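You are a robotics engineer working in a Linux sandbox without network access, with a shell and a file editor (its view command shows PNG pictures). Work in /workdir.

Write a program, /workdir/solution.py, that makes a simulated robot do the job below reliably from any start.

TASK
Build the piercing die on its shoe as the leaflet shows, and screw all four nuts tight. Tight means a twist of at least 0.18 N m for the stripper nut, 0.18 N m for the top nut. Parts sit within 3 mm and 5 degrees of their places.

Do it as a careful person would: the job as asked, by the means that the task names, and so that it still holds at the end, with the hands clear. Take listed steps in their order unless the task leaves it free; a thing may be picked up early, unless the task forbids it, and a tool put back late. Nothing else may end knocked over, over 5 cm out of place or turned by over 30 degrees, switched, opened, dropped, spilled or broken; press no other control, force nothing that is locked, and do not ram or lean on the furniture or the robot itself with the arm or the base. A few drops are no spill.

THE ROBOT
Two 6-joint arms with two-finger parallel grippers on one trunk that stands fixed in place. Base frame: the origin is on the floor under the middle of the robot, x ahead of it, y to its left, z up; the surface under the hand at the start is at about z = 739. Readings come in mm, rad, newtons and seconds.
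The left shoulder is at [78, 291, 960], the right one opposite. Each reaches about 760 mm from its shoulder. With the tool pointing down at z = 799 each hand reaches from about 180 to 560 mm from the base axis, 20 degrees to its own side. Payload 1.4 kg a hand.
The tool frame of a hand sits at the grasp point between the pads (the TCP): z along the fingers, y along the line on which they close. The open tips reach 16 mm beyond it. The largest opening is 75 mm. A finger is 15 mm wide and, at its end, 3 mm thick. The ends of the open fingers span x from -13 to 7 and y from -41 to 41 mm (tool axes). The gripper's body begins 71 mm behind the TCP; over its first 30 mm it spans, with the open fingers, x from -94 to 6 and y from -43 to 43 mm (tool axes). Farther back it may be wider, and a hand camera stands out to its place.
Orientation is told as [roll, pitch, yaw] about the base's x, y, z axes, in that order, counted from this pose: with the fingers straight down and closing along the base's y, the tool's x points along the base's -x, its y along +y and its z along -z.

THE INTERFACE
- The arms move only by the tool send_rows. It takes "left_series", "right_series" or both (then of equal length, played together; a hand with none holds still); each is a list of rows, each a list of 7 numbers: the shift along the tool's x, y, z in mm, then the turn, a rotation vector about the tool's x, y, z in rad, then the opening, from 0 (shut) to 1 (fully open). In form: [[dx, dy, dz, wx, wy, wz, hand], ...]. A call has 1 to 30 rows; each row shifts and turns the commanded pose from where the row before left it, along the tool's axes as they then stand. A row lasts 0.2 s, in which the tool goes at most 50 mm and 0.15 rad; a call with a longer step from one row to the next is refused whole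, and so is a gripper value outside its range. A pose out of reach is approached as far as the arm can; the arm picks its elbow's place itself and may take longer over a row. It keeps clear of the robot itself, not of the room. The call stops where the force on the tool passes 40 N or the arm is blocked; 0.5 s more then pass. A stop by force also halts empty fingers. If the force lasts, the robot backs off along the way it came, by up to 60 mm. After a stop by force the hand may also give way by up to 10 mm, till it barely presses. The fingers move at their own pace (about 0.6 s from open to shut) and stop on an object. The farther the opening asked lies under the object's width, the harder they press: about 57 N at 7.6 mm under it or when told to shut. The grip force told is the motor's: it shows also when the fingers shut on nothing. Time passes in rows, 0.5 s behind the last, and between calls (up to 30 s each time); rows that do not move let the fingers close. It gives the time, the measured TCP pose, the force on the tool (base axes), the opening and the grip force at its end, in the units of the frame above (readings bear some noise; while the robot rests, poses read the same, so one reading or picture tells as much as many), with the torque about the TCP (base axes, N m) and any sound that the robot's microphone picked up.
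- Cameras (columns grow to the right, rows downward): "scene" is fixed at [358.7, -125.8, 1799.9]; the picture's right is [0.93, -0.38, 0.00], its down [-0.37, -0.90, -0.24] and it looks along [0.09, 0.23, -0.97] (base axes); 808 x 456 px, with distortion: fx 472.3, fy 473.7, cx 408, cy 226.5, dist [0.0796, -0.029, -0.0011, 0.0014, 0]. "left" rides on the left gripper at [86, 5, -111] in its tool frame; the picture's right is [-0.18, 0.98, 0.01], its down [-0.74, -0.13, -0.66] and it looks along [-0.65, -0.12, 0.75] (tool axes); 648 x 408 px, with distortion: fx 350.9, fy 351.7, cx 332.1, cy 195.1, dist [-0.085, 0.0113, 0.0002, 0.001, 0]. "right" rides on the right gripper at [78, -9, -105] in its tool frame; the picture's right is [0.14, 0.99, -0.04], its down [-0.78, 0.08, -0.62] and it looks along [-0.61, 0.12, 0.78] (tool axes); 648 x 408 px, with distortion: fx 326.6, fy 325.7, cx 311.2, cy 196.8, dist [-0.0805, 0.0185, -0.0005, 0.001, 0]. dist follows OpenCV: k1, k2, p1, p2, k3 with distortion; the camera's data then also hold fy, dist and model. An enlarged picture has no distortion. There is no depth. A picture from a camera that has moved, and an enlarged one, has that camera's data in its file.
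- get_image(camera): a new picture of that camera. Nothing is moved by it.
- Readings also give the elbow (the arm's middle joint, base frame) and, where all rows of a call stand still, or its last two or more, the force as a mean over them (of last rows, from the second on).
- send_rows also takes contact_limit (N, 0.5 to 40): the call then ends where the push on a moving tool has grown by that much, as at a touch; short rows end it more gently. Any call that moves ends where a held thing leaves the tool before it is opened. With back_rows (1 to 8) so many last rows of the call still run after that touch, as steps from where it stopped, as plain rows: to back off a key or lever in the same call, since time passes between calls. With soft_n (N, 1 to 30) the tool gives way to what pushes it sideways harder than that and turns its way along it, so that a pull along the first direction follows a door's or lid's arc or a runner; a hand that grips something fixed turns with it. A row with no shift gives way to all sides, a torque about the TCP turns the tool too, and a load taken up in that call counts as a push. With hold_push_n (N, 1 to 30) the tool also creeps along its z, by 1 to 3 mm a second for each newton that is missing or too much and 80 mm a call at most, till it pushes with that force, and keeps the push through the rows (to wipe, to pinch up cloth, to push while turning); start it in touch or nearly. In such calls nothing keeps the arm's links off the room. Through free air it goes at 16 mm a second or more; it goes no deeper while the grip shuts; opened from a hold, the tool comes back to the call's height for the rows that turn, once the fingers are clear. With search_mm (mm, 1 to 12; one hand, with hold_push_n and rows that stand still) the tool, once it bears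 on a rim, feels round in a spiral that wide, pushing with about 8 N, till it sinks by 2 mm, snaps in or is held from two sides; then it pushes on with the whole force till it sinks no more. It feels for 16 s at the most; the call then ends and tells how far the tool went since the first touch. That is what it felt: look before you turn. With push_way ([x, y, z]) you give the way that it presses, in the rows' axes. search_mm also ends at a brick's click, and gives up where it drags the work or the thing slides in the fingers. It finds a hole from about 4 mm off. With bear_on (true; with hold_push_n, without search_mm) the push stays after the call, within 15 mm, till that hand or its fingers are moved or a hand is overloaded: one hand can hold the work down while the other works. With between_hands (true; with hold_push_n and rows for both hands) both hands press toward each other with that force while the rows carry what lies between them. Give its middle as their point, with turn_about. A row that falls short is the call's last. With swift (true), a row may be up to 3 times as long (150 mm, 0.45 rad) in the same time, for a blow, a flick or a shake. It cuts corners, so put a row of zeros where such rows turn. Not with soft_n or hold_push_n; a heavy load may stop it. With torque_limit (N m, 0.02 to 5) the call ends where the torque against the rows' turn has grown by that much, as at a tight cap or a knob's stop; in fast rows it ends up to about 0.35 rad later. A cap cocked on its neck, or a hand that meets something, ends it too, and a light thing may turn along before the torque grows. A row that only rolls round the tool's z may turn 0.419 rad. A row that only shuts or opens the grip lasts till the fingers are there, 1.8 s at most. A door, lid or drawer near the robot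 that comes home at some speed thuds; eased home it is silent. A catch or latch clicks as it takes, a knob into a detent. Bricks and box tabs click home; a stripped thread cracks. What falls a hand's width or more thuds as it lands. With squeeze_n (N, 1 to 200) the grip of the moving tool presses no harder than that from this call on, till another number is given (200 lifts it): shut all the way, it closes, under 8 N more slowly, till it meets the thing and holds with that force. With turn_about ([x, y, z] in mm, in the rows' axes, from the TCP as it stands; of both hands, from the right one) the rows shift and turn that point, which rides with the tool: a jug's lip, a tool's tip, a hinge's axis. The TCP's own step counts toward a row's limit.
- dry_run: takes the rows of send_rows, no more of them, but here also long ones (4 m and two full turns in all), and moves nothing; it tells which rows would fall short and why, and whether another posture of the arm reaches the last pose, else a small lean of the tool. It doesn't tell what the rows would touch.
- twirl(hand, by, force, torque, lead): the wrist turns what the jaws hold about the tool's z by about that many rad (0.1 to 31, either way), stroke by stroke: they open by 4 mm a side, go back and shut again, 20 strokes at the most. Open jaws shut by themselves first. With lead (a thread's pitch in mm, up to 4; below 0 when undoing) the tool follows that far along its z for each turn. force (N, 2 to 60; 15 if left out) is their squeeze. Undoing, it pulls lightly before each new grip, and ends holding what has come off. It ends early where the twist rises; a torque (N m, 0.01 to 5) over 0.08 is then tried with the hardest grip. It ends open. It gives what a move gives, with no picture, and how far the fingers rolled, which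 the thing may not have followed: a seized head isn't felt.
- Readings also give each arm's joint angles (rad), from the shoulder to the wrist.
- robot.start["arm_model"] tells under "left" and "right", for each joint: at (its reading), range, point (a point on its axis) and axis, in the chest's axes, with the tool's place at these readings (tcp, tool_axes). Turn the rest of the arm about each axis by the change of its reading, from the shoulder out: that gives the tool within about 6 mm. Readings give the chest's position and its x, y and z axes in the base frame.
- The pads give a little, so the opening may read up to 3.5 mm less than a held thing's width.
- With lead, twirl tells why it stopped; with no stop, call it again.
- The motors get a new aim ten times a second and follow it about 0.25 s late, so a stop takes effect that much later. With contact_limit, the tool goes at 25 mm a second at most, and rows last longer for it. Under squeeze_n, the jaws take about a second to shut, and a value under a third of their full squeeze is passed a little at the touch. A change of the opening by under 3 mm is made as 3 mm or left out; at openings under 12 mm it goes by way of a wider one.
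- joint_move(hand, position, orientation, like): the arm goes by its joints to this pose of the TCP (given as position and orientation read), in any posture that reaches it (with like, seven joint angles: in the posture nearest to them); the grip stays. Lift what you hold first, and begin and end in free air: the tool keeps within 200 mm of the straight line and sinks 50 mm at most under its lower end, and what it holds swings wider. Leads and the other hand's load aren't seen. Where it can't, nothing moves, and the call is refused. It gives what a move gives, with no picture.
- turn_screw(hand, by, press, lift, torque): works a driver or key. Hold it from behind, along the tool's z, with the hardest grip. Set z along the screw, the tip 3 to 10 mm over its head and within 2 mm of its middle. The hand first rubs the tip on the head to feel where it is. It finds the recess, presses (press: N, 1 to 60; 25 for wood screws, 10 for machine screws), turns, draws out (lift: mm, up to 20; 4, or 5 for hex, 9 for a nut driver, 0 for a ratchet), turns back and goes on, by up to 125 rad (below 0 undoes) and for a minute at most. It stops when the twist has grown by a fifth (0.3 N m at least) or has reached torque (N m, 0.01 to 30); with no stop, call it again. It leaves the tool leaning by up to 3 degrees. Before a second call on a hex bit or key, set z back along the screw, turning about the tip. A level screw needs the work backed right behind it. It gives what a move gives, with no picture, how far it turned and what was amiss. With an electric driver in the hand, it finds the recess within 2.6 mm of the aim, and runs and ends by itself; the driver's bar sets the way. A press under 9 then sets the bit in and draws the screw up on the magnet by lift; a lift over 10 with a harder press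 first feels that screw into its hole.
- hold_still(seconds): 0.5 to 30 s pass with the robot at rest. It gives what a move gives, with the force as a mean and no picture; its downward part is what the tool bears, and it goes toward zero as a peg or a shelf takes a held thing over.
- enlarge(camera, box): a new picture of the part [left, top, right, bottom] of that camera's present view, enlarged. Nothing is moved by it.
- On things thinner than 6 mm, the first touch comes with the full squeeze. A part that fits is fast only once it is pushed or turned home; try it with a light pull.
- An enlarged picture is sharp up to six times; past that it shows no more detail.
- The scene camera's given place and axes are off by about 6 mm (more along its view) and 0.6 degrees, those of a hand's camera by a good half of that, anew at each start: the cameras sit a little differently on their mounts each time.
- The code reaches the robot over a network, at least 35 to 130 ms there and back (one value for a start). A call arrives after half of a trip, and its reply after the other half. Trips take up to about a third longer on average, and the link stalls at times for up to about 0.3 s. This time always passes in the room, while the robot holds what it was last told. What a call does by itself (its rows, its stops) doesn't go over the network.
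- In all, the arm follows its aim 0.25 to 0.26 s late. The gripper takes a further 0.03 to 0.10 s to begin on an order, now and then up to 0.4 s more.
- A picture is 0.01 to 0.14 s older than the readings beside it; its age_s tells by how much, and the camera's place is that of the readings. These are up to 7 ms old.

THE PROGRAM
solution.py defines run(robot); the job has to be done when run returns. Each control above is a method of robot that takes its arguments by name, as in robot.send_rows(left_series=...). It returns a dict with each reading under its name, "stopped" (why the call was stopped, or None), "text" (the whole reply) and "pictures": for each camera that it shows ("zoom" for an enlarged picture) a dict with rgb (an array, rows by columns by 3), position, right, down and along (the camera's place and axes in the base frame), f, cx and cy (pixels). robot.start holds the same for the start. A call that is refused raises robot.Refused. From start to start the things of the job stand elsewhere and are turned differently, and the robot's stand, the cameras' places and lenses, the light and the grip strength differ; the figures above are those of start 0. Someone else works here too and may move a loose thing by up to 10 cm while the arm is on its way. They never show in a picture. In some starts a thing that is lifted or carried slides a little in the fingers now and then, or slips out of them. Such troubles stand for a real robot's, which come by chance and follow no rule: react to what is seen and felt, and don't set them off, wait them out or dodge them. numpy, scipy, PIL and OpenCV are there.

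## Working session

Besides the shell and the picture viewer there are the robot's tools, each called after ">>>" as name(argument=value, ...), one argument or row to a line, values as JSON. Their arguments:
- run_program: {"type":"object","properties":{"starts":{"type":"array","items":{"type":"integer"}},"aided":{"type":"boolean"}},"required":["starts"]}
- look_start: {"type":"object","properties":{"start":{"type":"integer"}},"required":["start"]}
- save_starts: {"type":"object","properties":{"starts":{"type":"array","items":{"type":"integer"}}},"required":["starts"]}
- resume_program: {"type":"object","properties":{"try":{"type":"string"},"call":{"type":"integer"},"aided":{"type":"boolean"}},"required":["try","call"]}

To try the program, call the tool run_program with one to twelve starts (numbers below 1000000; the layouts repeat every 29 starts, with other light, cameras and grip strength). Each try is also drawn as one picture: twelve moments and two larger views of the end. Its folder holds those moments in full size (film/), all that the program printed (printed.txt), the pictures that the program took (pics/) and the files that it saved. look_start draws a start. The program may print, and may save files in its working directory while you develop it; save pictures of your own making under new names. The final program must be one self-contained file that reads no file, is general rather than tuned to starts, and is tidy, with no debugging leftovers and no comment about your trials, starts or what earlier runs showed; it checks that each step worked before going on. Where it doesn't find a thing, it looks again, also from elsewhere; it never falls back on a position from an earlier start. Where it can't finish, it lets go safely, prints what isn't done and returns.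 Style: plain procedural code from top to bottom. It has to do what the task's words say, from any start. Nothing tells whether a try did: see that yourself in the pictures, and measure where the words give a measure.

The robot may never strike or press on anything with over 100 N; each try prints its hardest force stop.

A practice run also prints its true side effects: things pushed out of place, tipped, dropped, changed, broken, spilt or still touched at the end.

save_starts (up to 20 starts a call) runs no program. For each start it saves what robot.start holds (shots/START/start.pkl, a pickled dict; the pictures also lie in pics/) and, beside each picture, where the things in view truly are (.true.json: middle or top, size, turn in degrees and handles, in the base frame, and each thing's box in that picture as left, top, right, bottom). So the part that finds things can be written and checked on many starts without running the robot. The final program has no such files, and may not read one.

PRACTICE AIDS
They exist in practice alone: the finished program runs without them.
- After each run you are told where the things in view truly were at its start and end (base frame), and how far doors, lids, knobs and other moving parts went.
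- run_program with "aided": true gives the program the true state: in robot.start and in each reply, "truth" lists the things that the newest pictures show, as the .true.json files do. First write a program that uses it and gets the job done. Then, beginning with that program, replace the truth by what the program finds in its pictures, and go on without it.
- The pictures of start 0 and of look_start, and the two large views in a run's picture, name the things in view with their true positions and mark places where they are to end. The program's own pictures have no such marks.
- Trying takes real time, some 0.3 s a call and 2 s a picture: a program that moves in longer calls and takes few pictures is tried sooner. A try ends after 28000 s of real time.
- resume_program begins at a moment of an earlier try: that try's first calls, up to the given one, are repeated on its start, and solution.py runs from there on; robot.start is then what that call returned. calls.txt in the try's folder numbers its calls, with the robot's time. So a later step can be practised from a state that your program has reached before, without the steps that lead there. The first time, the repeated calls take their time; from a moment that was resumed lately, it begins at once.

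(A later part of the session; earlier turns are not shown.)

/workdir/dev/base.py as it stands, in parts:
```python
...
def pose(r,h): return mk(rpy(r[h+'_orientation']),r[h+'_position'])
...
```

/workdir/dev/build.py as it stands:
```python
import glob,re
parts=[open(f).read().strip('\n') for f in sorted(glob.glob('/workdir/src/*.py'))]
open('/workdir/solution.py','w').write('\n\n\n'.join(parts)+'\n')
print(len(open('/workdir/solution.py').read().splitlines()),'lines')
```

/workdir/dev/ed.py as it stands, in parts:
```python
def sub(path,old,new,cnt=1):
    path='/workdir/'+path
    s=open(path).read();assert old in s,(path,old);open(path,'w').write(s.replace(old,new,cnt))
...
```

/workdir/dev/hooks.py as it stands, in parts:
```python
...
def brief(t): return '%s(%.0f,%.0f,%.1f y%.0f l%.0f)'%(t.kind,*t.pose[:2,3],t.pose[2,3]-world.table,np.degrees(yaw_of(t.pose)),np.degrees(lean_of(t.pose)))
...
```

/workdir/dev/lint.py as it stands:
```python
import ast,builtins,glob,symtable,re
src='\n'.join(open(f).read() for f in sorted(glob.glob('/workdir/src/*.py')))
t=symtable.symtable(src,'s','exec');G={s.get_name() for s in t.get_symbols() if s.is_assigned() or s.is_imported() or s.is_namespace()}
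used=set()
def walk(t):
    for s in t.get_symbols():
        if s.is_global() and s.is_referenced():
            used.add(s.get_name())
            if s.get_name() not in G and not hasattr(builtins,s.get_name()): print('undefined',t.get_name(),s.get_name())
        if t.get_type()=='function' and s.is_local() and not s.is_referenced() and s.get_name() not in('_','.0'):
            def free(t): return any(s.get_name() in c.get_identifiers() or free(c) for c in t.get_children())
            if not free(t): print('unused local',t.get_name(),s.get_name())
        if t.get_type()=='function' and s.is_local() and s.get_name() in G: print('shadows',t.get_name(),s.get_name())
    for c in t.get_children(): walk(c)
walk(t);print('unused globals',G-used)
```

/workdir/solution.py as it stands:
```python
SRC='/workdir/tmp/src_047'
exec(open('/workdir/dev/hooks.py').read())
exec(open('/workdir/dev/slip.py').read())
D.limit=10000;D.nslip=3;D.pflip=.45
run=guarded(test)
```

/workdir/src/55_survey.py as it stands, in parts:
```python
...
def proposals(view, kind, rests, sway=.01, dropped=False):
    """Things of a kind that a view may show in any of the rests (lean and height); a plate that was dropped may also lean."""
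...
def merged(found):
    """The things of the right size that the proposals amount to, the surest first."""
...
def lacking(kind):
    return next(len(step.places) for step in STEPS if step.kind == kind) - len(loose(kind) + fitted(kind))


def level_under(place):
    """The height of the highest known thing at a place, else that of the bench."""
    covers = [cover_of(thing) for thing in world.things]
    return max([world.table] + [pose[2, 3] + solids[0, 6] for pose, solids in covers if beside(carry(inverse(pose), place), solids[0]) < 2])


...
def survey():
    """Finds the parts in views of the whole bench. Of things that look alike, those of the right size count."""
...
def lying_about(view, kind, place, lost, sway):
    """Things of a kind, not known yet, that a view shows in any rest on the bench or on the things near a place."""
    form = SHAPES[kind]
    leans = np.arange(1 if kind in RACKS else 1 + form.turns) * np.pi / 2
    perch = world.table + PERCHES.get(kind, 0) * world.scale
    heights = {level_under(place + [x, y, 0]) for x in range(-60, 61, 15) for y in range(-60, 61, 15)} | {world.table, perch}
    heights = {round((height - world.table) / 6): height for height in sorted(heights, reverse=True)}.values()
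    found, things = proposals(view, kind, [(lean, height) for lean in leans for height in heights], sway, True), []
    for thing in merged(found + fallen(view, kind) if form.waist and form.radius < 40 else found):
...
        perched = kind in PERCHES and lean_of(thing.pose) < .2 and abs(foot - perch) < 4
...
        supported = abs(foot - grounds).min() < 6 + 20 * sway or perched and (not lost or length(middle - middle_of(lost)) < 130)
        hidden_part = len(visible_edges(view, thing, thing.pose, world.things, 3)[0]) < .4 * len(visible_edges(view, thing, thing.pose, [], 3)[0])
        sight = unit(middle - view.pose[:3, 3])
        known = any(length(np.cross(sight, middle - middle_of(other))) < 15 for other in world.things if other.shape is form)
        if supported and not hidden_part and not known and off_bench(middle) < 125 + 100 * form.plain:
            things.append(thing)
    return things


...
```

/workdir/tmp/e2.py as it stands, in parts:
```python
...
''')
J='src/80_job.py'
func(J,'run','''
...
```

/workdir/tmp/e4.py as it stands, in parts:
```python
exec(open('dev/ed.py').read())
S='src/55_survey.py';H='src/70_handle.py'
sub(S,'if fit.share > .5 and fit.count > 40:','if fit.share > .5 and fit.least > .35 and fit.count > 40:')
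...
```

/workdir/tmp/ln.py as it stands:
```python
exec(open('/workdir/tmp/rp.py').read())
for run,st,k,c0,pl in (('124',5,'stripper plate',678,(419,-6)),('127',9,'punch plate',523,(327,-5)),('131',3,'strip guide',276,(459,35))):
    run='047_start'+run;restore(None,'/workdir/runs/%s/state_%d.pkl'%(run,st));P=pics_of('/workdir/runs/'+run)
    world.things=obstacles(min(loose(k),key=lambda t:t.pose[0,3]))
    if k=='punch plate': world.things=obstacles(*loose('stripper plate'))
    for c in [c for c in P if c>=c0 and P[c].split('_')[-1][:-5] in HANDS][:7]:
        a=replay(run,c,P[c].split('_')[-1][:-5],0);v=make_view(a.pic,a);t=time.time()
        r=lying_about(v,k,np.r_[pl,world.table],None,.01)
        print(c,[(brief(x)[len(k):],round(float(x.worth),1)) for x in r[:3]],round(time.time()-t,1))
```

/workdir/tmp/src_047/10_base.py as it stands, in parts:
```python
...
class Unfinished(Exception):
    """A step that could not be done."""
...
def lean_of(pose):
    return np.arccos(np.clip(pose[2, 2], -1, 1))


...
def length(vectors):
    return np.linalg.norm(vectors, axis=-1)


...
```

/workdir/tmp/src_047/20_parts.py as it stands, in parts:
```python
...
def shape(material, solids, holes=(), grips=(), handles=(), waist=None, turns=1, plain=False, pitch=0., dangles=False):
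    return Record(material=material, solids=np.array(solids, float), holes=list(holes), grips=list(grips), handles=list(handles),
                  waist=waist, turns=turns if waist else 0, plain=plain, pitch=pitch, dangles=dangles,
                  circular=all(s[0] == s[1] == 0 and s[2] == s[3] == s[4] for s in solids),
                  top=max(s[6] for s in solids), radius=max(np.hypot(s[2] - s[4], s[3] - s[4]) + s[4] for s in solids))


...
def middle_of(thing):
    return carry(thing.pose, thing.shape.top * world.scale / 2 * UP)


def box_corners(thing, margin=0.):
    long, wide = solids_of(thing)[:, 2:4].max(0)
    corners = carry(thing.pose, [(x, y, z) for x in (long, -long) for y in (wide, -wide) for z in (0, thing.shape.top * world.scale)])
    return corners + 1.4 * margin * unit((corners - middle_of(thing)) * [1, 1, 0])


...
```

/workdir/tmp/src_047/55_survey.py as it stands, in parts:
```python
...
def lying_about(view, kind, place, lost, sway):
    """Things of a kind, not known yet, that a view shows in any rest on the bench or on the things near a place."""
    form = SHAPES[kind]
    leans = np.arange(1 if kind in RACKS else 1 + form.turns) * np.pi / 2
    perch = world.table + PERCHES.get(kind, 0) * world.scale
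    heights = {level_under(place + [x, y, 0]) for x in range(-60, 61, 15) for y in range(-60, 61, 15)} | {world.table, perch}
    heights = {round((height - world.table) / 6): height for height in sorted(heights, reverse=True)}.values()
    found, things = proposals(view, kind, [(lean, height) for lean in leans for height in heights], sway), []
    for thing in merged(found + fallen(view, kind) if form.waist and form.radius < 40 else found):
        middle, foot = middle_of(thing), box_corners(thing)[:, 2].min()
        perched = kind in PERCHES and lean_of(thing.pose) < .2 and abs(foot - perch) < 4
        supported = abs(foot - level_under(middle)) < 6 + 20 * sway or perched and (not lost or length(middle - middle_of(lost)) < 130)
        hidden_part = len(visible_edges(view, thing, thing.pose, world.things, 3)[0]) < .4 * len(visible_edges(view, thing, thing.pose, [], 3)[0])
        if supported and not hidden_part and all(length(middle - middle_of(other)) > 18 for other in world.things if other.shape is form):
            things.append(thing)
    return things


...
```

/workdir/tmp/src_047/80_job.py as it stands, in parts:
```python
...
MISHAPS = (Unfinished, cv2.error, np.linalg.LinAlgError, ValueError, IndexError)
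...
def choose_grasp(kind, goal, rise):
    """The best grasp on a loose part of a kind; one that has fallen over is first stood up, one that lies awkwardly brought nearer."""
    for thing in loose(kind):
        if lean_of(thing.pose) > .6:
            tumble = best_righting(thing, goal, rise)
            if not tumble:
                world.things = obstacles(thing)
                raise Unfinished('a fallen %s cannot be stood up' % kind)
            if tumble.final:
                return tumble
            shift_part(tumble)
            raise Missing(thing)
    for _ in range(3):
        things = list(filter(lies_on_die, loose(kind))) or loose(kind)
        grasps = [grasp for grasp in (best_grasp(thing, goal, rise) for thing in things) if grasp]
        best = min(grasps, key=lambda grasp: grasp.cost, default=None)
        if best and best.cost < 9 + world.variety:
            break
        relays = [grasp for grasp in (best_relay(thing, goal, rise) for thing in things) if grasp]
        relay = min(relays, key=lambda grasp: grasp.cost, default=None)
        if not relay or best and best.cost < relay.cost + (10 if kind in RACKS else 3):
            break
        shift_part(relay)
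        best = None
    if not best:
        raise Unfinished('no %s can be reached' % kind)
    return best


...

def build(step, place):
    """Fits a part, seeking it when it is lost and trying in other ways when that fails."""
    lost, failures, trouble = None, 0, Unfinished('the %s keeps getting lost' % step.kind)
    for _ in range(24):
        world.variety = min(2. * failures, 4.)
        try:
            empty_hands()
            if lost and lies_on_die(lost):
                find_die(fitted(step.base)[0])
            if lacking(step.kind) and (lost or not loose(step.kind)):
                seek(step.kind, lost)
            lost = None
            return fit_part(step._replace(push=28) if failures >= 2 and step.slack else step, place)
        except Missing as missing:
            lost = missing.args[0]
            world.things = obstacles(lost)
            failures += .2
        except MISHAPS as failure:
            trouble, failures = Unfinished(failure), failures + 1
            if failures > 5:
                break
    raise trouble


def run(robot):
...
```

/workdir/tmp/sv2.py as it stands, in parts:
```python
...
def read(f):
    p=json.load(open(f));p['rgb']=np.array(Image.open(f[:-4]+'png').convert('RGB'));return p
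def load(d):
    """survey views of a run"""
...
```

```bash
cd /workdir && cat > tmp/e5.py <<'EOF'
exec(open('dev/ed.py').read())
sub('src/55_survey.py',"""        middle, foot = middle_of(thing), box_corners(thing)[:, 2].min()
        perched = kind in PERCHES and lean_of(thing.pose) < .2 and abs(foot - perch) < 4
        grounds = [level_under(middle)] + [world.table] * bool(.15 < lean_of(thing.pose) < 1)
        supported = abs(foot - grounds).min() < 6 + 20 * sway or perched and (not lost or length(middle - middle_of(lost)) < 130)
""","""        middle, corners = middle_of(thing), sorted(box_corners(thing), key=lambda corner: corner[2])
        foot = corners[0][2]
        perched = kind in PERCHES and lean_of(thing.pose) < .2 and abs(foot - perch) < 4
        grounds = [level_under(middle)] + [level_under((corners[0] + corners[1]) / 2)] * bool(.15 < lean_of(thing.pose) < 1)
        supported = abs(foot - grounds).min() < 6 + 20 * sway or perched and (not lost or length(middle - middle_of(lost)) < 130)
""")
EOF
python3 tmp/e5.py && time python3 tmp/ln.py
```

```text
678 [('(419,14,14.4 y85 l33)', 9.0), ('(420,15,8.8 y85 l28)', 0.7)] 2.0
680 [] 1.0
683 [('(418,21,14.4 y84 l32)', 4.0), ('(419,19,8.8 y84 l29)', 3.1)] 1.6
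685 [('(417,19,14.4 y85 l34)', 14.9), ('(420,15,8.8 y85 l34)', 14.0)] 1.7
688 [('(417,11,14.4 y86 l31)', 4.3), ('(420,15,8.8 y86 l31)', 4.0)] 1.6
690 [('(419,14,8.8 y86 l31)', 10.8), ('(416,10,14.4 y86 l31)', 10.7)] 1.6
692 [('(418,15,14.4 y85 l37)', 13.3)] 1.4
525 [('(316,6,17.0 y116 l28)', 2.8)] 2.8
527 [] 2.5
530 [] 3.1
532 [] 3.4
535 [('(316,7,17.0 y116 l30)', 3.7)] 2.7
537 [('(310,16,10.4 y114 l28)', 5.5)] 2.2
539 [] 2.8
277 [('(463,-26,5.6 y98 l17)', 22.1)] 7.3
283 [('(464,-27,5.6 y97 l19)', 14.1), ('(468,-35,7.4 y104 l90)', 0.1)] 6.7
289 [('(461,-24,5.6 y97 l18)', 21.0), ('(471,-106,7.4 y45 l90)', 0.7)] 7.2
301 [] 9.7
303 [('(460,-31,5.6 y96 l19)', 11.6), ('(461,-33,7.4 y90 l90)', 0.8)] 6.5
308 [('(463,-26,5.6 y98 l17)', 19.2)] 7.2
314 [] 6.9
real	1m22.782s
user	1m21.908s
sys	0m1.136s
```

```bash
cd /workdir && cat dev/hooks.py; cat dev/drop.py; cat tmp/rp.py; cat tmp/sv2.py
```

```text
# development hooks: logging, truth, pictures
import glob,pickle,time,os,sys,traceback
for _f in sorted(glob.glob(SRC+'/*.py')): exec(compile(open(_f).read(),_f,'exec'))
np.set_printoptions(precision=2,suppress=True,linewidth=200)
from PIL import Image
D=Record(calls=0,log=None,truth={},clock=0,npic=0,save=True,t0=time.time(),lastreply=None,verbose=False)
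def log(*a):
    if D.log is None: D.log=open('log.txt','w')
    print('[%d %.0f]'%(D.calls,D.clock),*[round(float(x),2) if isinstance(x,(float,np.floating)) else x for x in a],file=D.log,flush=True)
def deg(d): return np.r_[d[:3],np.degrees(d[3:])]
STD=('stopped','text','clock','chest position','chest axes','pictures','truth','arm_model','stops so far')
class Wrap:
    def __init__(s,r): s.r=r;s.start=r.start;s.Refused=r.Refused
    def __getattr__(s,n):
        def f(**k):
            D.calls+=1
            if time.time()-D.t0>getattr(D,'limit',1e9): raise RuntimeError('dev time limit')
            r=getattr(s.r,n)(**k)
            D.clock=r.get('clock',D.clock)
            if 'truth' in r: D.truth=r['truth']
            ex={a:b for a,b in r.items() if a not in STD and not a.startswith(('left_','right_')) and 'joints allow' not in a}
            if 'left_position' in r: D.lastreply=r
            if r.get('stopped') or (ex and n not in('enlarge','get_image')): log('  !',n,r.get('stopped'),ex)
            return r
        return f
def draw(view,edges):
    im=(255*(view.rgb/255.)**.7).astype(np.uint8)
    for p in edges:
        q=np.round(p).astype(int)
        if 0<=q[0]<im.shape[1]-1 and 0<=q[1]<im.shape[0]-1: im[q[1]:q[1]+2,q[0]:q[0]+2]=(255,0,255)
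    return im
def sheet(ims,name,cols=3):
    ims=[cv2.resize(i,ims[0].shape[1::-1]) for i in ims]
    while len(ims)%cols: ims.append(ims[0]*0)
    Image.fromarray(np.vstack([np.hstack(ims[i:i+cols]) for i in range(0,len(ims),cols)])).save(name)
def snap(view,edges,label):
    D.npic+=1
    if D.save:
        os.makedirs('dbg',exist_ok=True)
        im=draw(view,edges);cv2.putText(im,'%d %s'%(D.npic,label),(4,14),0,.5,(255,255,0),1)
        cv2.imwrite('dbg/%04d.jpg'%D.npic,im[...,::-1],[1,88])
    return D.npic
_fit_thing=fit_thing
def fit_thing(views,thing,spread,*a,**k):
    f=_fit_thing(views,thing,spread,*a,**k)
    if getattr(D,'quiet',0): return f
    ids=[]
    for v in views:
        p,w=visible_edges(v,thing,f.pose,obstacles(thing),2.)
        ids.append(snap(v,edge_pixels(v,f.pose,p,w)[0] if len(p) else [],'%s %.2f'%(thing.kind,f.share)))
    log('   fit',ids,thing.kind,'share',f.share,f.count,'d',deg(difference(thing.pose,f.pose)))
    return f
_sight_fingers=sight_fingers
def sight_fingers(arm,views):
    f=_sight_fingers(arm,views)
    ids=[snap(v,edge_pixels(v,f.pose,*finger_edges(v.hands[0][1]))[0],'fingers') for v in views]
    for v in views: v.levels={}
    if D.verbose: pickle.dump(views,open('fingers_%s.pkl'%arm.hand,'wb'))
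    log('fingers',arm.hand,ids,f.share,f.pose[:3,3],np.sqrt(np.diag(f.covariance))[:3]);return f
def checkpoint(name):
    w={k:v for k,v in vars(world).items() if k!='robot'}
    pickle.dump((w,arms),open('state_%s.pkl'%name,'wb'));log('CHECKPOINT',name,'call',D.calls)
def restore(robot,path):
    w,a=pickle.load(open(path,'rb'));vars(world).update(w,robot=robot);arms.update(a);cv2.setNumThreads(1)
    for t in world.things: t.shape=SHAPES.get(t.kind,SHAPES['stripper nut'])
    for a in arms.values(): vars(a).setdefault('watching',False);vars(a).setdefault('doubt',0.)
def truth_pose(t): return upright(t['centre'][:2]+[t['foot_top_z'][0]],np.radians(t['yaw']))
def truth_things(tr):
    L=[new_thing(t['name'].replace('die shoe','shoe'),truth_pose(t)) for t in tr]
    for k in('guide pillar','headed punch'):
        a,b=[t.pose[:3,3] for t in L if t.kind==k]
        L.append(new_thing('rack',upright(np.r_[(a+b)[:2]/2,L[0].pose[2,3]],np.arctan2(*(a-b)[1::-1]))))
    return L
def guarded(f):
    def run(robot):
        try: f(Wrap(robot))
        except Exception: log(traceback.format_exc());print('EXC',traceback.format_exc().splitlines()[-1])
        log('end cpu',time.process_time(),'wall',time.time()-D.t0,'MB',__import__('resource').getrusage(0).ru_maxrss//1000)
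    return run

def wrap(name,after=None,before=None,quiet=False):
    inner=globals()[name]
    def f(*a,**k):
        if before: before(*a,**k)
        n=D.calls;t=time.process_time();D.quiet=getattr(D,'quiet',0)+quiet
        try: r=inner(*a,**k)
        except (Missing,Unfinished) as e:
            if not hasattr(e,'told'):
                e.told=1;tb=traceback.extract_tb(e.__traceback__)[-1]
                log('RAISE',name,type(e).__name__,getattr(e.args[0],'kind',e.args[0]),'at',tb.name,tb.lineno)
            raise
        finally: D.quiet-=quiet
        D.n=D.calls-n;D.cpu=time.process_time()-t
        if after: after(r,*a,**k)
        return r
    globals()[name]=f
def show(view,thing,label):
    p,w=visible_edges(view,thing,thing.pose,obstacles(thing),2.)
    return snap(view,edge_pixels(view,thing.pose,p,w)[0] if len(p) else [],label)
def brief(t): return '%s(%.0f,%.0f,%.1f y%.0f l%.0f)'%(t.kind,*t.pose[:2,3],t.pose[2,3]-world.table,np.degrees(yaw_of(t.pose)),np.degrees(lean_of(t.pose)))
def tool(p): return '(%.0f,%.0f,%.0f y%.0f t%.0f)'%(*p[:3,3],np.degrees(yaw_of(p)),np.degrees(np.pi-lean_of(p)))
def _keep(v,*a,**k): D.view=v
wrap('look_at',_keep)
wrap('travel',lambda r,arm,goal:log('   travel',arm.hand,tool(goal),'miss',deg(difference(goal,arm.pose)).round(1)))
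wrap('steer',lambda r,arm,goal,*a,**k:log('   steer',D.n,deg(difference(goal,arm.pose)).round(1)))
wrap('match_die',lambda r,view,base:log('match_die',r,brief(base),show(view,base,'match'),'cpu',D.cpu),quiet=True)
wrap('proposals',quiet=True)
wrap('merged',lambda r,f:r and log('cand',r[0].kind,' '.join('%s w%.0f s%.3f'%(brief(t)[len(t.kind):],t.worth,t.size) for t in r[:5])))
wrap('lying_about',lambda r,view,kind,*a:log('lying',[brief(t) for t in r],show(view,r[0],'lying') if r else snap(view,[],'none')))
wrap('height_on_axis',lambda r,arm,thing,*a:log('   height',r,show(D.view,thing,'height %.1f'%r),true_err(thing)),quiet=True)
wrap('calibrate',lambda r,arm:log('CALIB',arm.hand,r,len(world.sightings),'off',np.degrees(arm.offset),'mount',deg(arm.mount_error),'k %.4f'%world.scale,'table',world.table,brief(world.shoe)))
wrap('survey',lambda r:(log('SURVEY',[brief(t) for t in world.things],'lacking',[s.kind for s in STEPS if lacking(s.kind)]),checkpoint('survey')))
wrap('seek',lambda r,kind,lost:log('SEEK found',brief(world.things[-1])),lambda kind,lost:log('SEEK',kind,lost and brief(lost)))
wrap('find_die',None,lambda base,arm=None:log('FIND_DIE',base.kind))
wrap('grip_part',lambda r,g:log('  gripped',g.arm.opening,'of',g.width,brief(g.thing)),
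     lambda g:log('GRIP',brief(g.thing),g.arm.hand,'cost',g.cost,'take',tool(g.thing.pose@g.frame),'give',tool(g.goal@g.frame)))
wrap('press_on_top',lambda r,*a:log('  pressed',D.n))
wrap('bear_down',lambda r,arm,force,floor:log('   bear',D.n,force,push_of(arm),'over floor',arm.pose[2,3]-floor))
wrap('work_in',lambda r,*a:log('  WORK',r,D.n))
def true_err(thing):
    tr=D.truth if isinstance(D.truth,list) else sum(D.truth.values(),[])
    b=fitted('punch plate') or [world.shoe];b=b[0]
    s=[t for t in tr if t['name']==b.kind.replace('shoe','die shoe')];c=[t for t in tr if t['name']==thing.kind]
    if not s or not c: return ''
    c=min(c,key=lambda t:length(t['centre']-middle_of(thing)));p=truth_pose(s[0]);p=upright(p[:3,3],yaw_of(b.pose)+wrapped(yaw_of(p)-yaw_of(b.pose),np.pi))
    e=middle_of(thing)-carry(b.pose@inverse(p),c['centre'])
    return 'ERR %s tilt %s'%(e.round(1),c.get('tilt')) if length(e)<40 else ''
wrap('miss_of',lambda r,arm,base,seat,*a:log('  miss',deg(r).round(1),'axis',on_axis(arm,r).round(1),'push',push_of(arm),true_err(arm.held)))
wrap('set_down',lambda r,arm,goal:log('  set down'),lambda arm,goal:log('SET_DOWN',goal[:3,3]))
wrap('insert',lambda r,*a:log('  inserted'))
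wrap('start_nut',lambda r,*a:log('  nut started'))
if 'stroke' in globals(): wrap('stroke',lambda r,arm,nut,sweep,squeeze,pace:log('  stroke',sweep,squeeze,'twist %.3f'%r,'F',arm.force))
else: wrap('turn_nut',lambda r,arm,nut,s:log('  stroke',s.sweep,s.squeeze,'twist %.3f%s'%(r[0],'S'*r[1]),'F',arm.force,tool(arm.pose),brief(world.shoe)))
wrap('screw_down',lambda r,*a:log('  tight'))
wrap('inspect')
wrap('choose_grasp')
wrap('fit_part',lambda r,step,place:log('DONE',step.kind,place,'wall %.0f'%(time.time()-D.t0)),lambda step,place:log('FIT',step.kind,place))
wrap('build',lambda r,step,place:checkpoint('%d'%len(fitted())))
job=run
def carry_on(robot,path,until=None):
    restore(robot,path)
    for step in STEPS:
        base=fitted(step.base)[0]
        for place in sorted(step.places,key=lambda x:-carry(base.pose,[x,0,0])[0])[len(fitted(step.kind)):]:
            if until and len(fitted())>=until: return
            build(step,place)
def where(kind):
    tr=world.robot.r.get_image(camera='scene').get('truth',[]);D.calls+=1
    tr=tr if isinstance(tr,list) else sum(tr.values(),[])
    log('TRUTH',kind,[(t['centre'],t.get('tilt')) for t in tr if t['name']==kind])
wrap('seek',None,lambda kind,lost:where(kind))
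wrap('best_lookout',lambda r,arm,worker,place:log('  LOOKOUT',r is not None and tool(r),'worker',tool(worker.pose),'cpu',D.cpu))
def _cc(r,arm,base):
    log('   cross',r,[show(v,arm.held,'cross') for v in D.last_views] if r else '','cpu',D.cpu)
_ft2=fit_thing
def fit_thing(views,*a,**k):
    D.last_views=views
    if len(views)<2: return _ft2(views,*a,**k)
    f=_fit_thing(views,*a,**k);log('    two',f.share,f.count,deg(difference(a[0].pose,f.pose)).round(1),np.degrees(lean_of(f.pose)));return f
wrap('cross_check_hold',_cc)
# practice harness: lays parts down on purpose, to try the recovery
def drop(kind,tilt,height):
    if lacking(kind): seek(kind,None)
    th=min(loose(kind),key=lambda t:t.pose[0,3]-abs(t.pose[1,3])/3)
    S,room=free_spots(th,25);order=np.argsort(length(S[:,:2,3]-[400,0])-12*room)
    for i in order[:20]:
        g=best_grasp(th,S[i],15,True)
        if g: break
    arm=g.arm;grip_part(g);lift_part(arm)
    p=g.goal@inverse(arm.hold);p=turned(p,-(tilt-(np.pi-lean_of(p)))*p[:3,1])
    p=shifted(p,(world.table+height-carry(p@inverse(arm.pose),box_corners(th))[:,2].min())*UP)
    p=shifted(p,max(0,8-clearance(p[None],body_points(arm),obstacles(th))[0])*UP)
    travel(arm,p);arm.held=None;set_grip(arm,75);log('DROPPED',kind);rise_clear(arm)
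    return th
def recover(kind,tilt,height):
    try: lost=drop(kind,tilt,height)
    except (Missing,Unfinished) as e: log('NODROP',kind);return
    world.things=obstacles(lost)
    for i in range(7):
        try:
            empty_hands()
            seek(kind,lost);th=world.things[-1]
            if lean_of(th.pose)<.6: where(kind);log('RECOVERED',kind,i);return
            choose_grasp(kind,world.shoe.pose,30)
        except Missing as m: lost=m.args[0];world.things=obstacles(lost)
        except Unfinished as e:
            log('UNREC',kind,e);return
    log('UNREC',kind)
_place=place_part
def place_part(step,*a):
    if step.kind in D.drops:
        D.drops.remove(step.kind);raise Missing(drop(step.kind,.9,8))
    return _place(step,*a)
def test(robot):
    start_up(robot);get_bearings();survey()
    for kind,tilt,height in D.small: recover(kind,tilt,height)
    for step in STEPS[4:8]:
        base=fitted(step.base)[0]
        for place in sorted(step.places,key=lambda x:-carry(base.pose,[x,0,0])[0]): build(step,place)
exec(open('/workdir/tmp/sv2.py').read())
def replay(run,call,hand,opening):
    """sets the arm to where it was at that picture and makes look() give that picture"""
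    f=pics_of('/workdir/runs/'+run)[call]
    p=read(f);a=arms[hand]
    a.reading=camera_pose(p)@inverse(a.told_mount);a.reading[:3,:3]=rotation(rotation_vector(a.reading))
    a.pose=a.aim=true_pose(a,a.reading);a.opening=opening
    if a.held: a.held.pose=a.pose@a.hold
    a.pic=p
    globals()['look']=lambda arm,pts:make_view(arm.pic,arm)
    tf=f[:-5]+'.true.json'
    if os.path.exists(tf):
        D.truth=json.load(open(tf));D.truth=D.truth.get('things') if isinstance(D.truth,dict) else D.truth
    return a
SRC='/workdir/src'
exec(open('/workdir/dev/hooks.py').read())
import json,re
D.quiet=1;log=lambda *a:None;D.save=False
def pics_of(d):
    F=sorted((f for f in glob.glob(d+'/pics/*[a-z].json') if 'true' not in f),key=lambda f:int(os.path.basename(f).split('_')[0]))[3:]
    C=[int(l.split()[0]) for l in open(d+'/calls.txt') if l.split()[0].isdigit() and l.split()[3] in('enlarge','get_image')]
    return dict(zip(C,F))
def read(f):
    p=json.load(open(f));p['rgb']=np.array(Image.open(f[:-4]+'png').convert('RGB'));return p
def load(d):
    """survey views of a run"""
    if os.path.exists(d+'/survey.pkl'):
        restore(None,d+'/state_cal.pkl');V=pickle.load(open(d+'/survey.pkl','rb'))['views']
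        for v in V: v.hand=min(HANDS,key=lambda h:abs(arms[h].lens-v.lens).sum())
    else:
        restore(None,d+'/state_survey.pkl');V=[]
        last=int(re.findall(r'CHECKPOINT survey call (\d+)',open(d+'/log.txt').read())[0])
        for c,f in pics_of(d).items():
            h=f.split('_')[-1][:-5]
            if c<=last and h in HANDS:
                p=read(f);a=arms[h];cp=camera_pose(p);cp[:3,:3]=rotation(rotation_vector(cp));a.reading=cp@inverse(a.told_mount);a.pose=true_pose(a,a.reading);a.opening=0
                if not hasattr(a,'greys'): a.greys=[np.ones(3)]
                V.append(make_view(p,a));V[-1].hand=h
    for t in world.things: t.shape=SHAPES.get(t.kind,t.shape)
    for h in HANDS:
        if len(getattr(arms[h],'greys',[]))>1: continue
        G=[colours_of(v,world.shoe) for v in V if v.hand==h];G=[np.median(g,0) for g in G if g is not None and len(g)>100];g=np.median([g/g.mean() for g in G],0)
        for v in V:
            if v.hand==h: v.grey=g
    return V
DIRS=sorted(os.path.dirname(f) for f in glob.glob('/workdir/runs/*/survey.pkl')+glob.glob('/workdir/runs/032*/state_survey.pkl'))
def crop(v,p,r=45,n=160):
    c=carry(inverse(v.pose),p);q=pixels(v.lens,c);h=r*v.lens[0,0]/c[2]
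    M=np.array([[2*h/n,0,q[0]-h],[0,2*h/n,q[1]-h]]);return cv2.warpAffine(v.rgb,M,(n,n),flags=cv2.INTER_CUBIC|cv2.WARP_INVERSE_MAP)
```

```bash
cd /workdir && cat > tmp/e6.py <<'EOF'
exec(open('dev/ed.py').read())
sub('src/80_job.py',"""        if lean_of(thing.pose) > .6:
            tumble""","""        if lean_of(thing.pose) > (.6 if thing.shape.waist else .9):
            tumble""")
sub('src/80_job.py',"""            failures += .2
        except MISHAPS as failure:
            trouble, failures = Unfinished(failure), failures + 1
            if failures > 5:
                break
""","""            failures += .2
            print('A %s is no longer where it was; seeking it.' % lost.kind)
        except MISHAPS as failure:
            trouble, failures = Unfinished(failure), failures + 1
            if failures > 5:
                break
            print('Trying again, because %s.' % failure)
""")
sub('src/80_job.py',"""                build(step, place)
""","""                build(step, place)
                print('Fitted: %s.' % step.kind)
""")
EOF
python3 tmp/e6.py && cat src/40_vision.py | head -150
```

```text
# ------------------------------------------------------------------ seeing

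def camera_pose(picture):
    return frame(picture['position'], np.array([picture['right'], picture['down'], picture['along']]).T)


def make_view(picture, arm=None):
    """A picture without distortion, with the camera's true pose."""
    lens = np.array([[picture['f'], 0, picture['cx']], [0, picture.get('fy', picture['f']), picture['cy']], [0, 0, 1.]])
    rgb = picture['rgb']
    if 'dist' in picture:
        maps = cv2.initUndistortRectifyMap(lens, np.array(picture['dist'], float), None, lens, rgb.shape[1::-1], cv2.CV_32FC1)
        rgb = cv2.remap(rgb, *maps, cv2.INTER_CUBIC, borderMode=cv2.BORDER_REPLICATE)
    view = Record(rgb=rgb, lens=lens, pose=camera_pose(picture), hands=[], grey=np.ones(3), levels={})
    if arm:
        view.hands, view.grey = [(arm.pose, arm.opening)], np.median(arm.greys, 0)
        view.pose = arm.pose @ arm.mount @ inverse(arm.reading @ arm.told_mount) @ view.pose
    view.pose[:3, :3] = rotation(rotation_vector(view.pose))
    return view


def smoothed(view, blur):
    if blur not in view.levels:
        view.levels[blur] = cv2.GaussianBlur(view.rgb.astype(np.float32), (0, 0), .7 * blur)
    return view.levels[blur]


def pixels(lens, points):
    return points[..., :2] / points[..., 2:] * np.diag(lens)[:2] + lens[:2, 2]


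def sample(image, places):
    return cv2.remap(image, places.astype(np.float32), None, cv2.INTER_LINEAR, borderMode=cv2.BORDER_REPLICATE)


def whole_view(arm):
    return make_view(world.robot.get_image(camera=arm.hand)['pictures'][arm.hand], arm)


def look(arm, points):
    """An enlarged view of these points from the hand's camera; the whole picture if they are out of it."""
    height, width = arm.picture_size
    seen = carry(inverse(arm.pose @ arm.mount), points)
    seen[:, 2] = np.maximum(seen[:, 2], 5)
    spread = np.minimum((seen[:, :2] ** 2).sum(1) / seen[:, 2] ** 2, 1.5)
    seen[:, :2] *= (1 + arm.distortion[0] * spread + arm.distortion[1] * spread ** 2)[:, None]
    places = pixels(arm.lens, seen)
    middle = (places.min(0) + places.max(0)) / 2
    half = np.maximum(places.max(0) - middle, [width / 9, height / 9])
    box = np.clip(np.r_[middle - half, middle + half], 0, [width, height] * 2).astype(int)
    if min(box[2:] - box[:2]) < 30:
        return whole_view(arm)
    return make_view(world.robot.enlarge(camera=arm.hand, box=box.tolist())['pictures']['zoom'], arm)


def red_outline(view, distance):
    """The view with only the redness left and the gaps closed between the coils of a spring at that distance."""
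    red, green, blue = (smoothed(view, 2) / view.grey).transpose(2, 0, 1)
    redness = np.clip((red - np.maximum(green, blue) - 1.5 * np.maximum(green - blue, 0)) / (red + green + blue + 20) - .04, 0, .12)
    gap = 2 * int(2.2 * view.lens[0, 0] / distance) + 1
    closed = cv2.morphologyEx((1600 * redness).astype(np.uint8), cv2.MORPH_CLOSE, cv2.getStructuringElement(cv2.MORPH_ELLIPSE, (gap, gap)))
    return Record(**{**vars(view), 'rgb': np.dstack([closed] * 3), 'levels': {}})


def prepared(view, kind, distance):
    """The view made fit for finding the edges of a thing at that distance, without a spring's coils or a nut's knurls."""
    if SHAPES[kind].material == 'red':
        return red_outline(view, distance)
    shrink = distance / view.lens[0, 0] / .7
    if not kind.endswith('nut') or shrink > .9:
        return view
    lens = view.lens * [[shrink], [shrink], [1]] + np.outer([1, 1, 0], UP) * (shrink - 1) / 2
    rgb = cv2.resize(view.rgb, None, fx=shrink, fy=shrink, interpolation=cv2.INTER_AREA)
    return Record(**{**vars(view), 'rgb': rgb, 'lens': lens, 'levels': {}})


def look_at(arm, thing, points):
    view = look(arm, points)
    return prepared(view, thing.kind, length(middle_of(thing) - view.pose[:3, 3]))


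def outline(x, y, long, wide, radius, z, step):
    """Points round a rounded rectangle, anticlockwise, and the outline's direction at each."""
    points, ways = [], []
    count = max(3, round(radius * np.pi / 2 / step))
    for quarter, signs in enumerate(((1, 1), (-1, 1), (-1, -1), (1, -1))):
        centre = np.array([x + signs[0] * (long - radius), y + signs[1] * (wide - radius), z])
        angles = (quarter + (np.arange(count) + .5) / count) * np.pi / 2
        side = 2 * ((long, wide)[quarter % 2] - radius)
        straight = round(side / step / 1.5)
        along = np.r_[np.zeros(count), (np.arange(straight) + .5) / max(straight, 1) * side]
        angles = np.r_[angles, np.full(straight, (quarter + 1) * np.pi / 2)]
        ways.append(np.stack([-np.sin(angles), np.cos(angles), 0 * angles], 1))
        points.append(centre + radius * np.stack([np.cos(angles), np.sin(angles), 0 * angles], 1) + along[:, None] * ways[-1])
    return np.vstack(points), np.vstack(ways)


PRISM_FACES = np.array([[np.cos(a), np.sin(a), 0] for a in np.arange(16) * np.pi / 8] + [UP, -UP])


def solid_hull(solid, grow):
    x, y, long, wide, radius, foot, top, chamfer = solid
    sides = PRISM_FACES[:16, :2]
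    return PRISM_FACES, np.r_[sides @ [x, y] + abs(sides) @ [long - radius, wide - radius] + .98 * radius, top, -foot] + grow


def hand_hulls(opening):
    hulls = [(np.vstack([np.eye(3), -np.eye(3)]), np.array([9, 62, -61, 95, 62, 120.]))]
    for side in (1, -1):
        for (z0, front0, thick0), (z1, front1, thick1) in zip(FINGER[:3], FINGER[1:]):
            slope, taper = (front1 - front0) / (z1 - z0), (thick1 - thick0) / (z1 - z0)
            faces = np.array([[1, 0, 0], [-1, 0, slope], [0, -side, 0], [0, side, -taper], UP, -UP])
            limits = np.array([FINGER_BACK, slope * z0 - front0, -opening / 2, opening / 2 + thick0 - taper * z0, z0, -z1])
            hulls.append((faces, limits + length(faces)))
    return hulls


def hidden(points, eye, hulls):
    """Which points have one of the convex hulls between them and the eye."""
    covered = np.zeros(len(points), bool)
    for faces, limits in hulls:
        rates = (eye - points) @ faces.T
        rates[abs(rates) < 1e-9] = 1e-9
        reach = (limits - points @ faces.T) / rates
        covered |= np.where(rates < 0, reach, 0).max(1, initial=0) < np.where(rates > 0, reach, 1).min(1, initial=1)
    return covered


def model_edges(form, eye, step):
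    """Points on the edges of a shape that an eye sees, with the edges' directions, at nominal size."""
    parts = []
    for x, y, long, wide, radius, foot, top, chamfer in form.solids:
        points, ways = outline(x, y, long, wide, radius, foot, step)
        outward = np.cross(ways, UP)
        facing = (unit(eye - points) * outward).sum(1) > .1
        if form.plain:
            rim = points + (top - chamfer) * UP
            rim += chamfer * (UP - outward) * (((eye - rim) * (UP + outward)).sum(1) < 0)[:, None]
            upper, lower = facing != (eye[2] > top), facing != (eye[2] < foot)
            parts.append((rim[upper], ways[upper]))
        else:
            lower = facing | (eye[2] < foot)
            parts.append(outline(x, y, long - chamfer, wide - chamfer, radius - chamfer, top, step))
        parts.append((points[lower], ways[lower]))
        heights = np.arange(foot + step / 2, top - chamfer, step)
        for corner in {(sx * (long - radius), sy * (wide - radius)) for sx in (1, -1) for sy in (1, -1)}:
            sight = eye[:2] - [x, y] - corner
            for side in (1, -1) if length(sight) > 1.5 * radius else ():
                angle = np.arctan2(sight[1], sight[0]) + side * np.arccos(radius / length(sight))
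```

```bash
cd /workdir && cat > tmp/sv3.py <<'EOF'
exec(open('/workdir/tmp/sv2.py').read())
import sys
for d in sorted(glob.glob('/workdir/runs/046_start*'))[int(sys.argv[1])::2]:
    if not os.path.isdir(d): continue
    V=load(d);old=[t for t in world.things]
    whole=[v for v in V if abs(v.lens[0,0]-arms[v.hand].lens[0,0])<.35*arms[v.hand].lens[0,0] or 1]
    n=len(V)
    globals()['views_over']=lambda places,*a: [(None,v) for v in V[-28:]]
    globals()['checkpoint']=lambda *a:None
    t=time.time();survey()
    far=[brief(t) for t in world.things if min([length(t.pose[:2,3]-o.pose[:2,3]) for o in old if o.kind==t.kind]+[99])>8]
    print(os.path.basename(d),n,len(old),len(world.things),'lacking',[s.kind for s in STEPS if lacking(s.kind)],far,round(time.time()-t),flush=True)
EOF
(timeout 550 python3 tmp/sv3.py 0 > tmp/sv3_0.txt 2>&1 &) ; timeout 550 python3 tmp/sv3.py 1; cat tmp/sv3_0.txt
```

```text
046_start24 28 21 21 lacking [] [] 72
046_start57 28 21 21 lacking [] [] 73
046_start59 28 21 21 lacking [] [] 71
046_start67 28 22 22 lacking [] [] 69
046_start71 55 21 22 lacking [] ['stranger(383,421,-0.0 y0 l0)'] 73
046_start76 29 21 21 lacking [] [] 80
046_start20 28 21 21 lacking [] [] 76
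046_start52 28 21 20 lacking ['strip guide'] [] 140
046_start58 28 21 21 lacking [] [] 72
046_start60 28 22 22 lacking [] [] 74
046_start70 28 22 22 lacking [] [] 71
```

```bash
cd /workdir && sed -n 150,345p src/40_vision.py | grep -n "least" ; cat tmp/sv3_0.txt | tail -2; cat > tmp/sv4.py <<'EOF'
exec(open('/workdir/tmp/sv2.py').read())
d='/workdir/runs/046_start52'
V=load(d);old=[t for t in world.things if t.kind=='strip guide'];print([brief(t) for t in old])
world.things=[world.shoe]
_f=fit_thing
def fit_thing(views,thing,*a,**k):
    f=_f(views,thing,*a,**k)
    for i,o in enumerate(old):
        if length(f.pose[:2,3]-o.pose[:2,3])<15: print(' guide',i,'share %.2f least %.2f n %d'%(f.share,f.least,f.count),f.pose[:2,3])
    return f
F=[]
for v in V: F+=proposals(v,'strip guide',[(0,world.table)])
print([(brief(t),t.worth) for t in merged(F)[:5]])
EOF
python3 tmp/sv4.py; grep "cand strip" runs/046_start52/log.txt | head -3
```

```text
101:    both in all and for the direction in which it is least.
118:            return Record(pose=expected, share=0., least=0., count=0, covariance=np.linalg.inv(prior))
140:    least = (support @ facing / facing.sum(0)).min()
141:    return Record(pose=pose, share=support.mean(), least=least, count=len(support), covariance=np.linalg.inv(matrix))
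046_start70 28 22 22 lacking [] [] 71
046_start74 29 21 21 lacking [] [] 67
['strip guide(320,209,-0.0 y121 l0)', 'strip guide(287,-334,0.0 y103 l0)']
 guide 1 share 0.34 least 0.24 n 145 [ 286.09 -338.94]
 guide 0 share 0.79 least 0.71 n 148 [321.09 208.28]
 guide 0 share 0.39 least 0.20 n 148 [308.82 200.91]
 guide 0 share 0.37 least 0.16 n 149 [333.13 215.69]
 guide 0 share 0.72 least 0.62 n 136 [321.43 206.16]
 guide 0 share 0.37 least 0.20 n 136 [333.3  213.07]
 guide 0 share 0.29 least 0.19 n 136 [309.41 198.25]
 guide 0 share 0.72 least 0.63 n 147 [320.5  207.68]
 guide 0 share 0.34 least 0.17 n 148 [307.98 200.44]
 guide 0 share 0.32 least 0.17 n 148 [333.02 214.77]
 guide 0 share 0.73 least 0.61 n 117 [317.14 213.1 ]
[('strip guide(320,209,-0.0 y121 l0)', np.float64(47.22285943957058))]
[126 239] cand strip guide (320,209,-0.0 y121 l0) w48 s1.000 (287,-334,0.0 y103 l1) w15 s1.000
[126 239] cand stripper plate (390,-163,15.3 y38 l0) w190 s1.000
[126 239] cand stripper nut (436,80,-0.0 y-0 l1) w89 s0.975 (237,306,-0.0 y-0 l0) w32 s0.973
```

```bash
cd /workdir && ls -d tmp/src_04*; sed "s#^exec(open('/workdir/tmp/sv2.py').read())#exec(open('/workdir/tmp/sv2.py').read().replace('/workdir/src','/workdir/tmp/src_046'))#; s/f.least,/0,/" tmp/sv4.py > tmp/sv5.py; python3 tmp/sv5.py | grep -v "guide 0"; diff tmp/src_046/40_vision.py src/40_vision.py; diff tmp/src_046/20_parts.py src/20_parts.py
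```

```text
tmp/src_041
tmp/src_042
tmp/src_043
tmp/src_045
tmp/src_046
tmp/src_047
['strip guide(320,209,-0.0 y121 l0)', 'strip guide(287,-334,0.0 y103 l0)']
 guide 1 share 0.34 least 0.00 n 145 [ 286.09 -338.94]
[('strip guide(320,209,-0.0 y121 l0)', np.float64(47.22285943957058))]
249c249,250
<     Gives the pose, the share of the edges that were found, their number and the pose's covariance.
---
>     Gives the pose, its covariance, the number of edge points and the share of them that was found,
>     both in all and for the direction in which it is least.
266c267
<             return Record(pose=expected, share=0., count=0, covariance=np.linalg.inv(prior))
---
>             return Record(pose=expected, share=0., least=0., count=0, covariance=np.linalg.inv(prior))
286,287c287,290
<     support = np.concatenate(support)
<     return Record(pose=pose, share=support.mean(), count=len(support), covariance=np.linalg.inv(matrix))
---
>     support, normals = np.concatenate(support), np.vstack([entry[3] for entry in found])
>     facing = (normals @ PRISM_FACES[:8, :2].T) ** 2 + 1e-9
>     least = (support @ facing / facing.sum(0)).min()
>     return Record(pose=pose, share=support.mean(), least=least, count=len(support), covariance=np.linalg.inv(matrix))
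9c9
< # A waist is (height, width) of the place where a part is taken if it has fallen over.
---
> # A waist is (height, width) of the place where a part is taken if it has fallen over, by so many quarter turns at most.
25c25
< def shape(material, solids, holes=(), grips=(), handles=(), waist=None, plain=False, pitch=0., dangles=False):
---
> def shape(material, solids, holes=(), grips=(), handles=(), waist=None, turns=1, plain=False, pitch=0., dangles=False):
27c27
<                   waist=waist, plain=plain, pitch=pitch, dangles=dangles,
---
>                   waist=waist, turns=turns if waist else 0, plain=plain, pitch=pitch, dangles=dangles,
43c43
<                           [(0, 0, 4.5, 23.6, None)], waist=(9, 23.6)),
---
>                           [(0, 0, 4.5, 23.6, None)], waist=(9, 23.6), turns=2),
51,52c51,52
<     'backing plate': shape('blue', [slab(96, 38, 4, 0, 10.5), rod(0, 0, 18, 10.5, 20, 1)], hole_pair(36, 6.8, 10.5),
<                            [(0, 0, 3.5, 38, ACROSS), (0, 0, 13.5, 18, None)]),
---
>     'backing plate': shape('blue', [slab(96, 38, 4, 0, 10.5), rod(0, 0, 18, 10.5, 20, 1)], hole_pair(36, 6.8, 10.5) + hole_pair(12, 14, 0),
>                            [(0, 0, 3.5, 38, ACROSS), (0, 0, 13.5, 18, None)], waist=(5, 38), turns=2),
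54c54
<                      [(0, 0, 4.5, 25.6, None)], waist=(9, 25.6)),
---
>                      [(0, 0, 4.5, 25.6, None)], waist=(9, 25.6), turns=2),
```

```bash
cd /workdir && cp -r src tmp/src_048 && python3 dev/build.py && python3 -c "import ast;ast.parse(open('solution.py').read())" && python3 dev/lint.py | grep -E "undefined|unused gl"; df -h /workdir | tail -1
```

```text
2320 lines
unused globals {'run', '_'}
/dev/vda        252G   20G   62G  24% /
```

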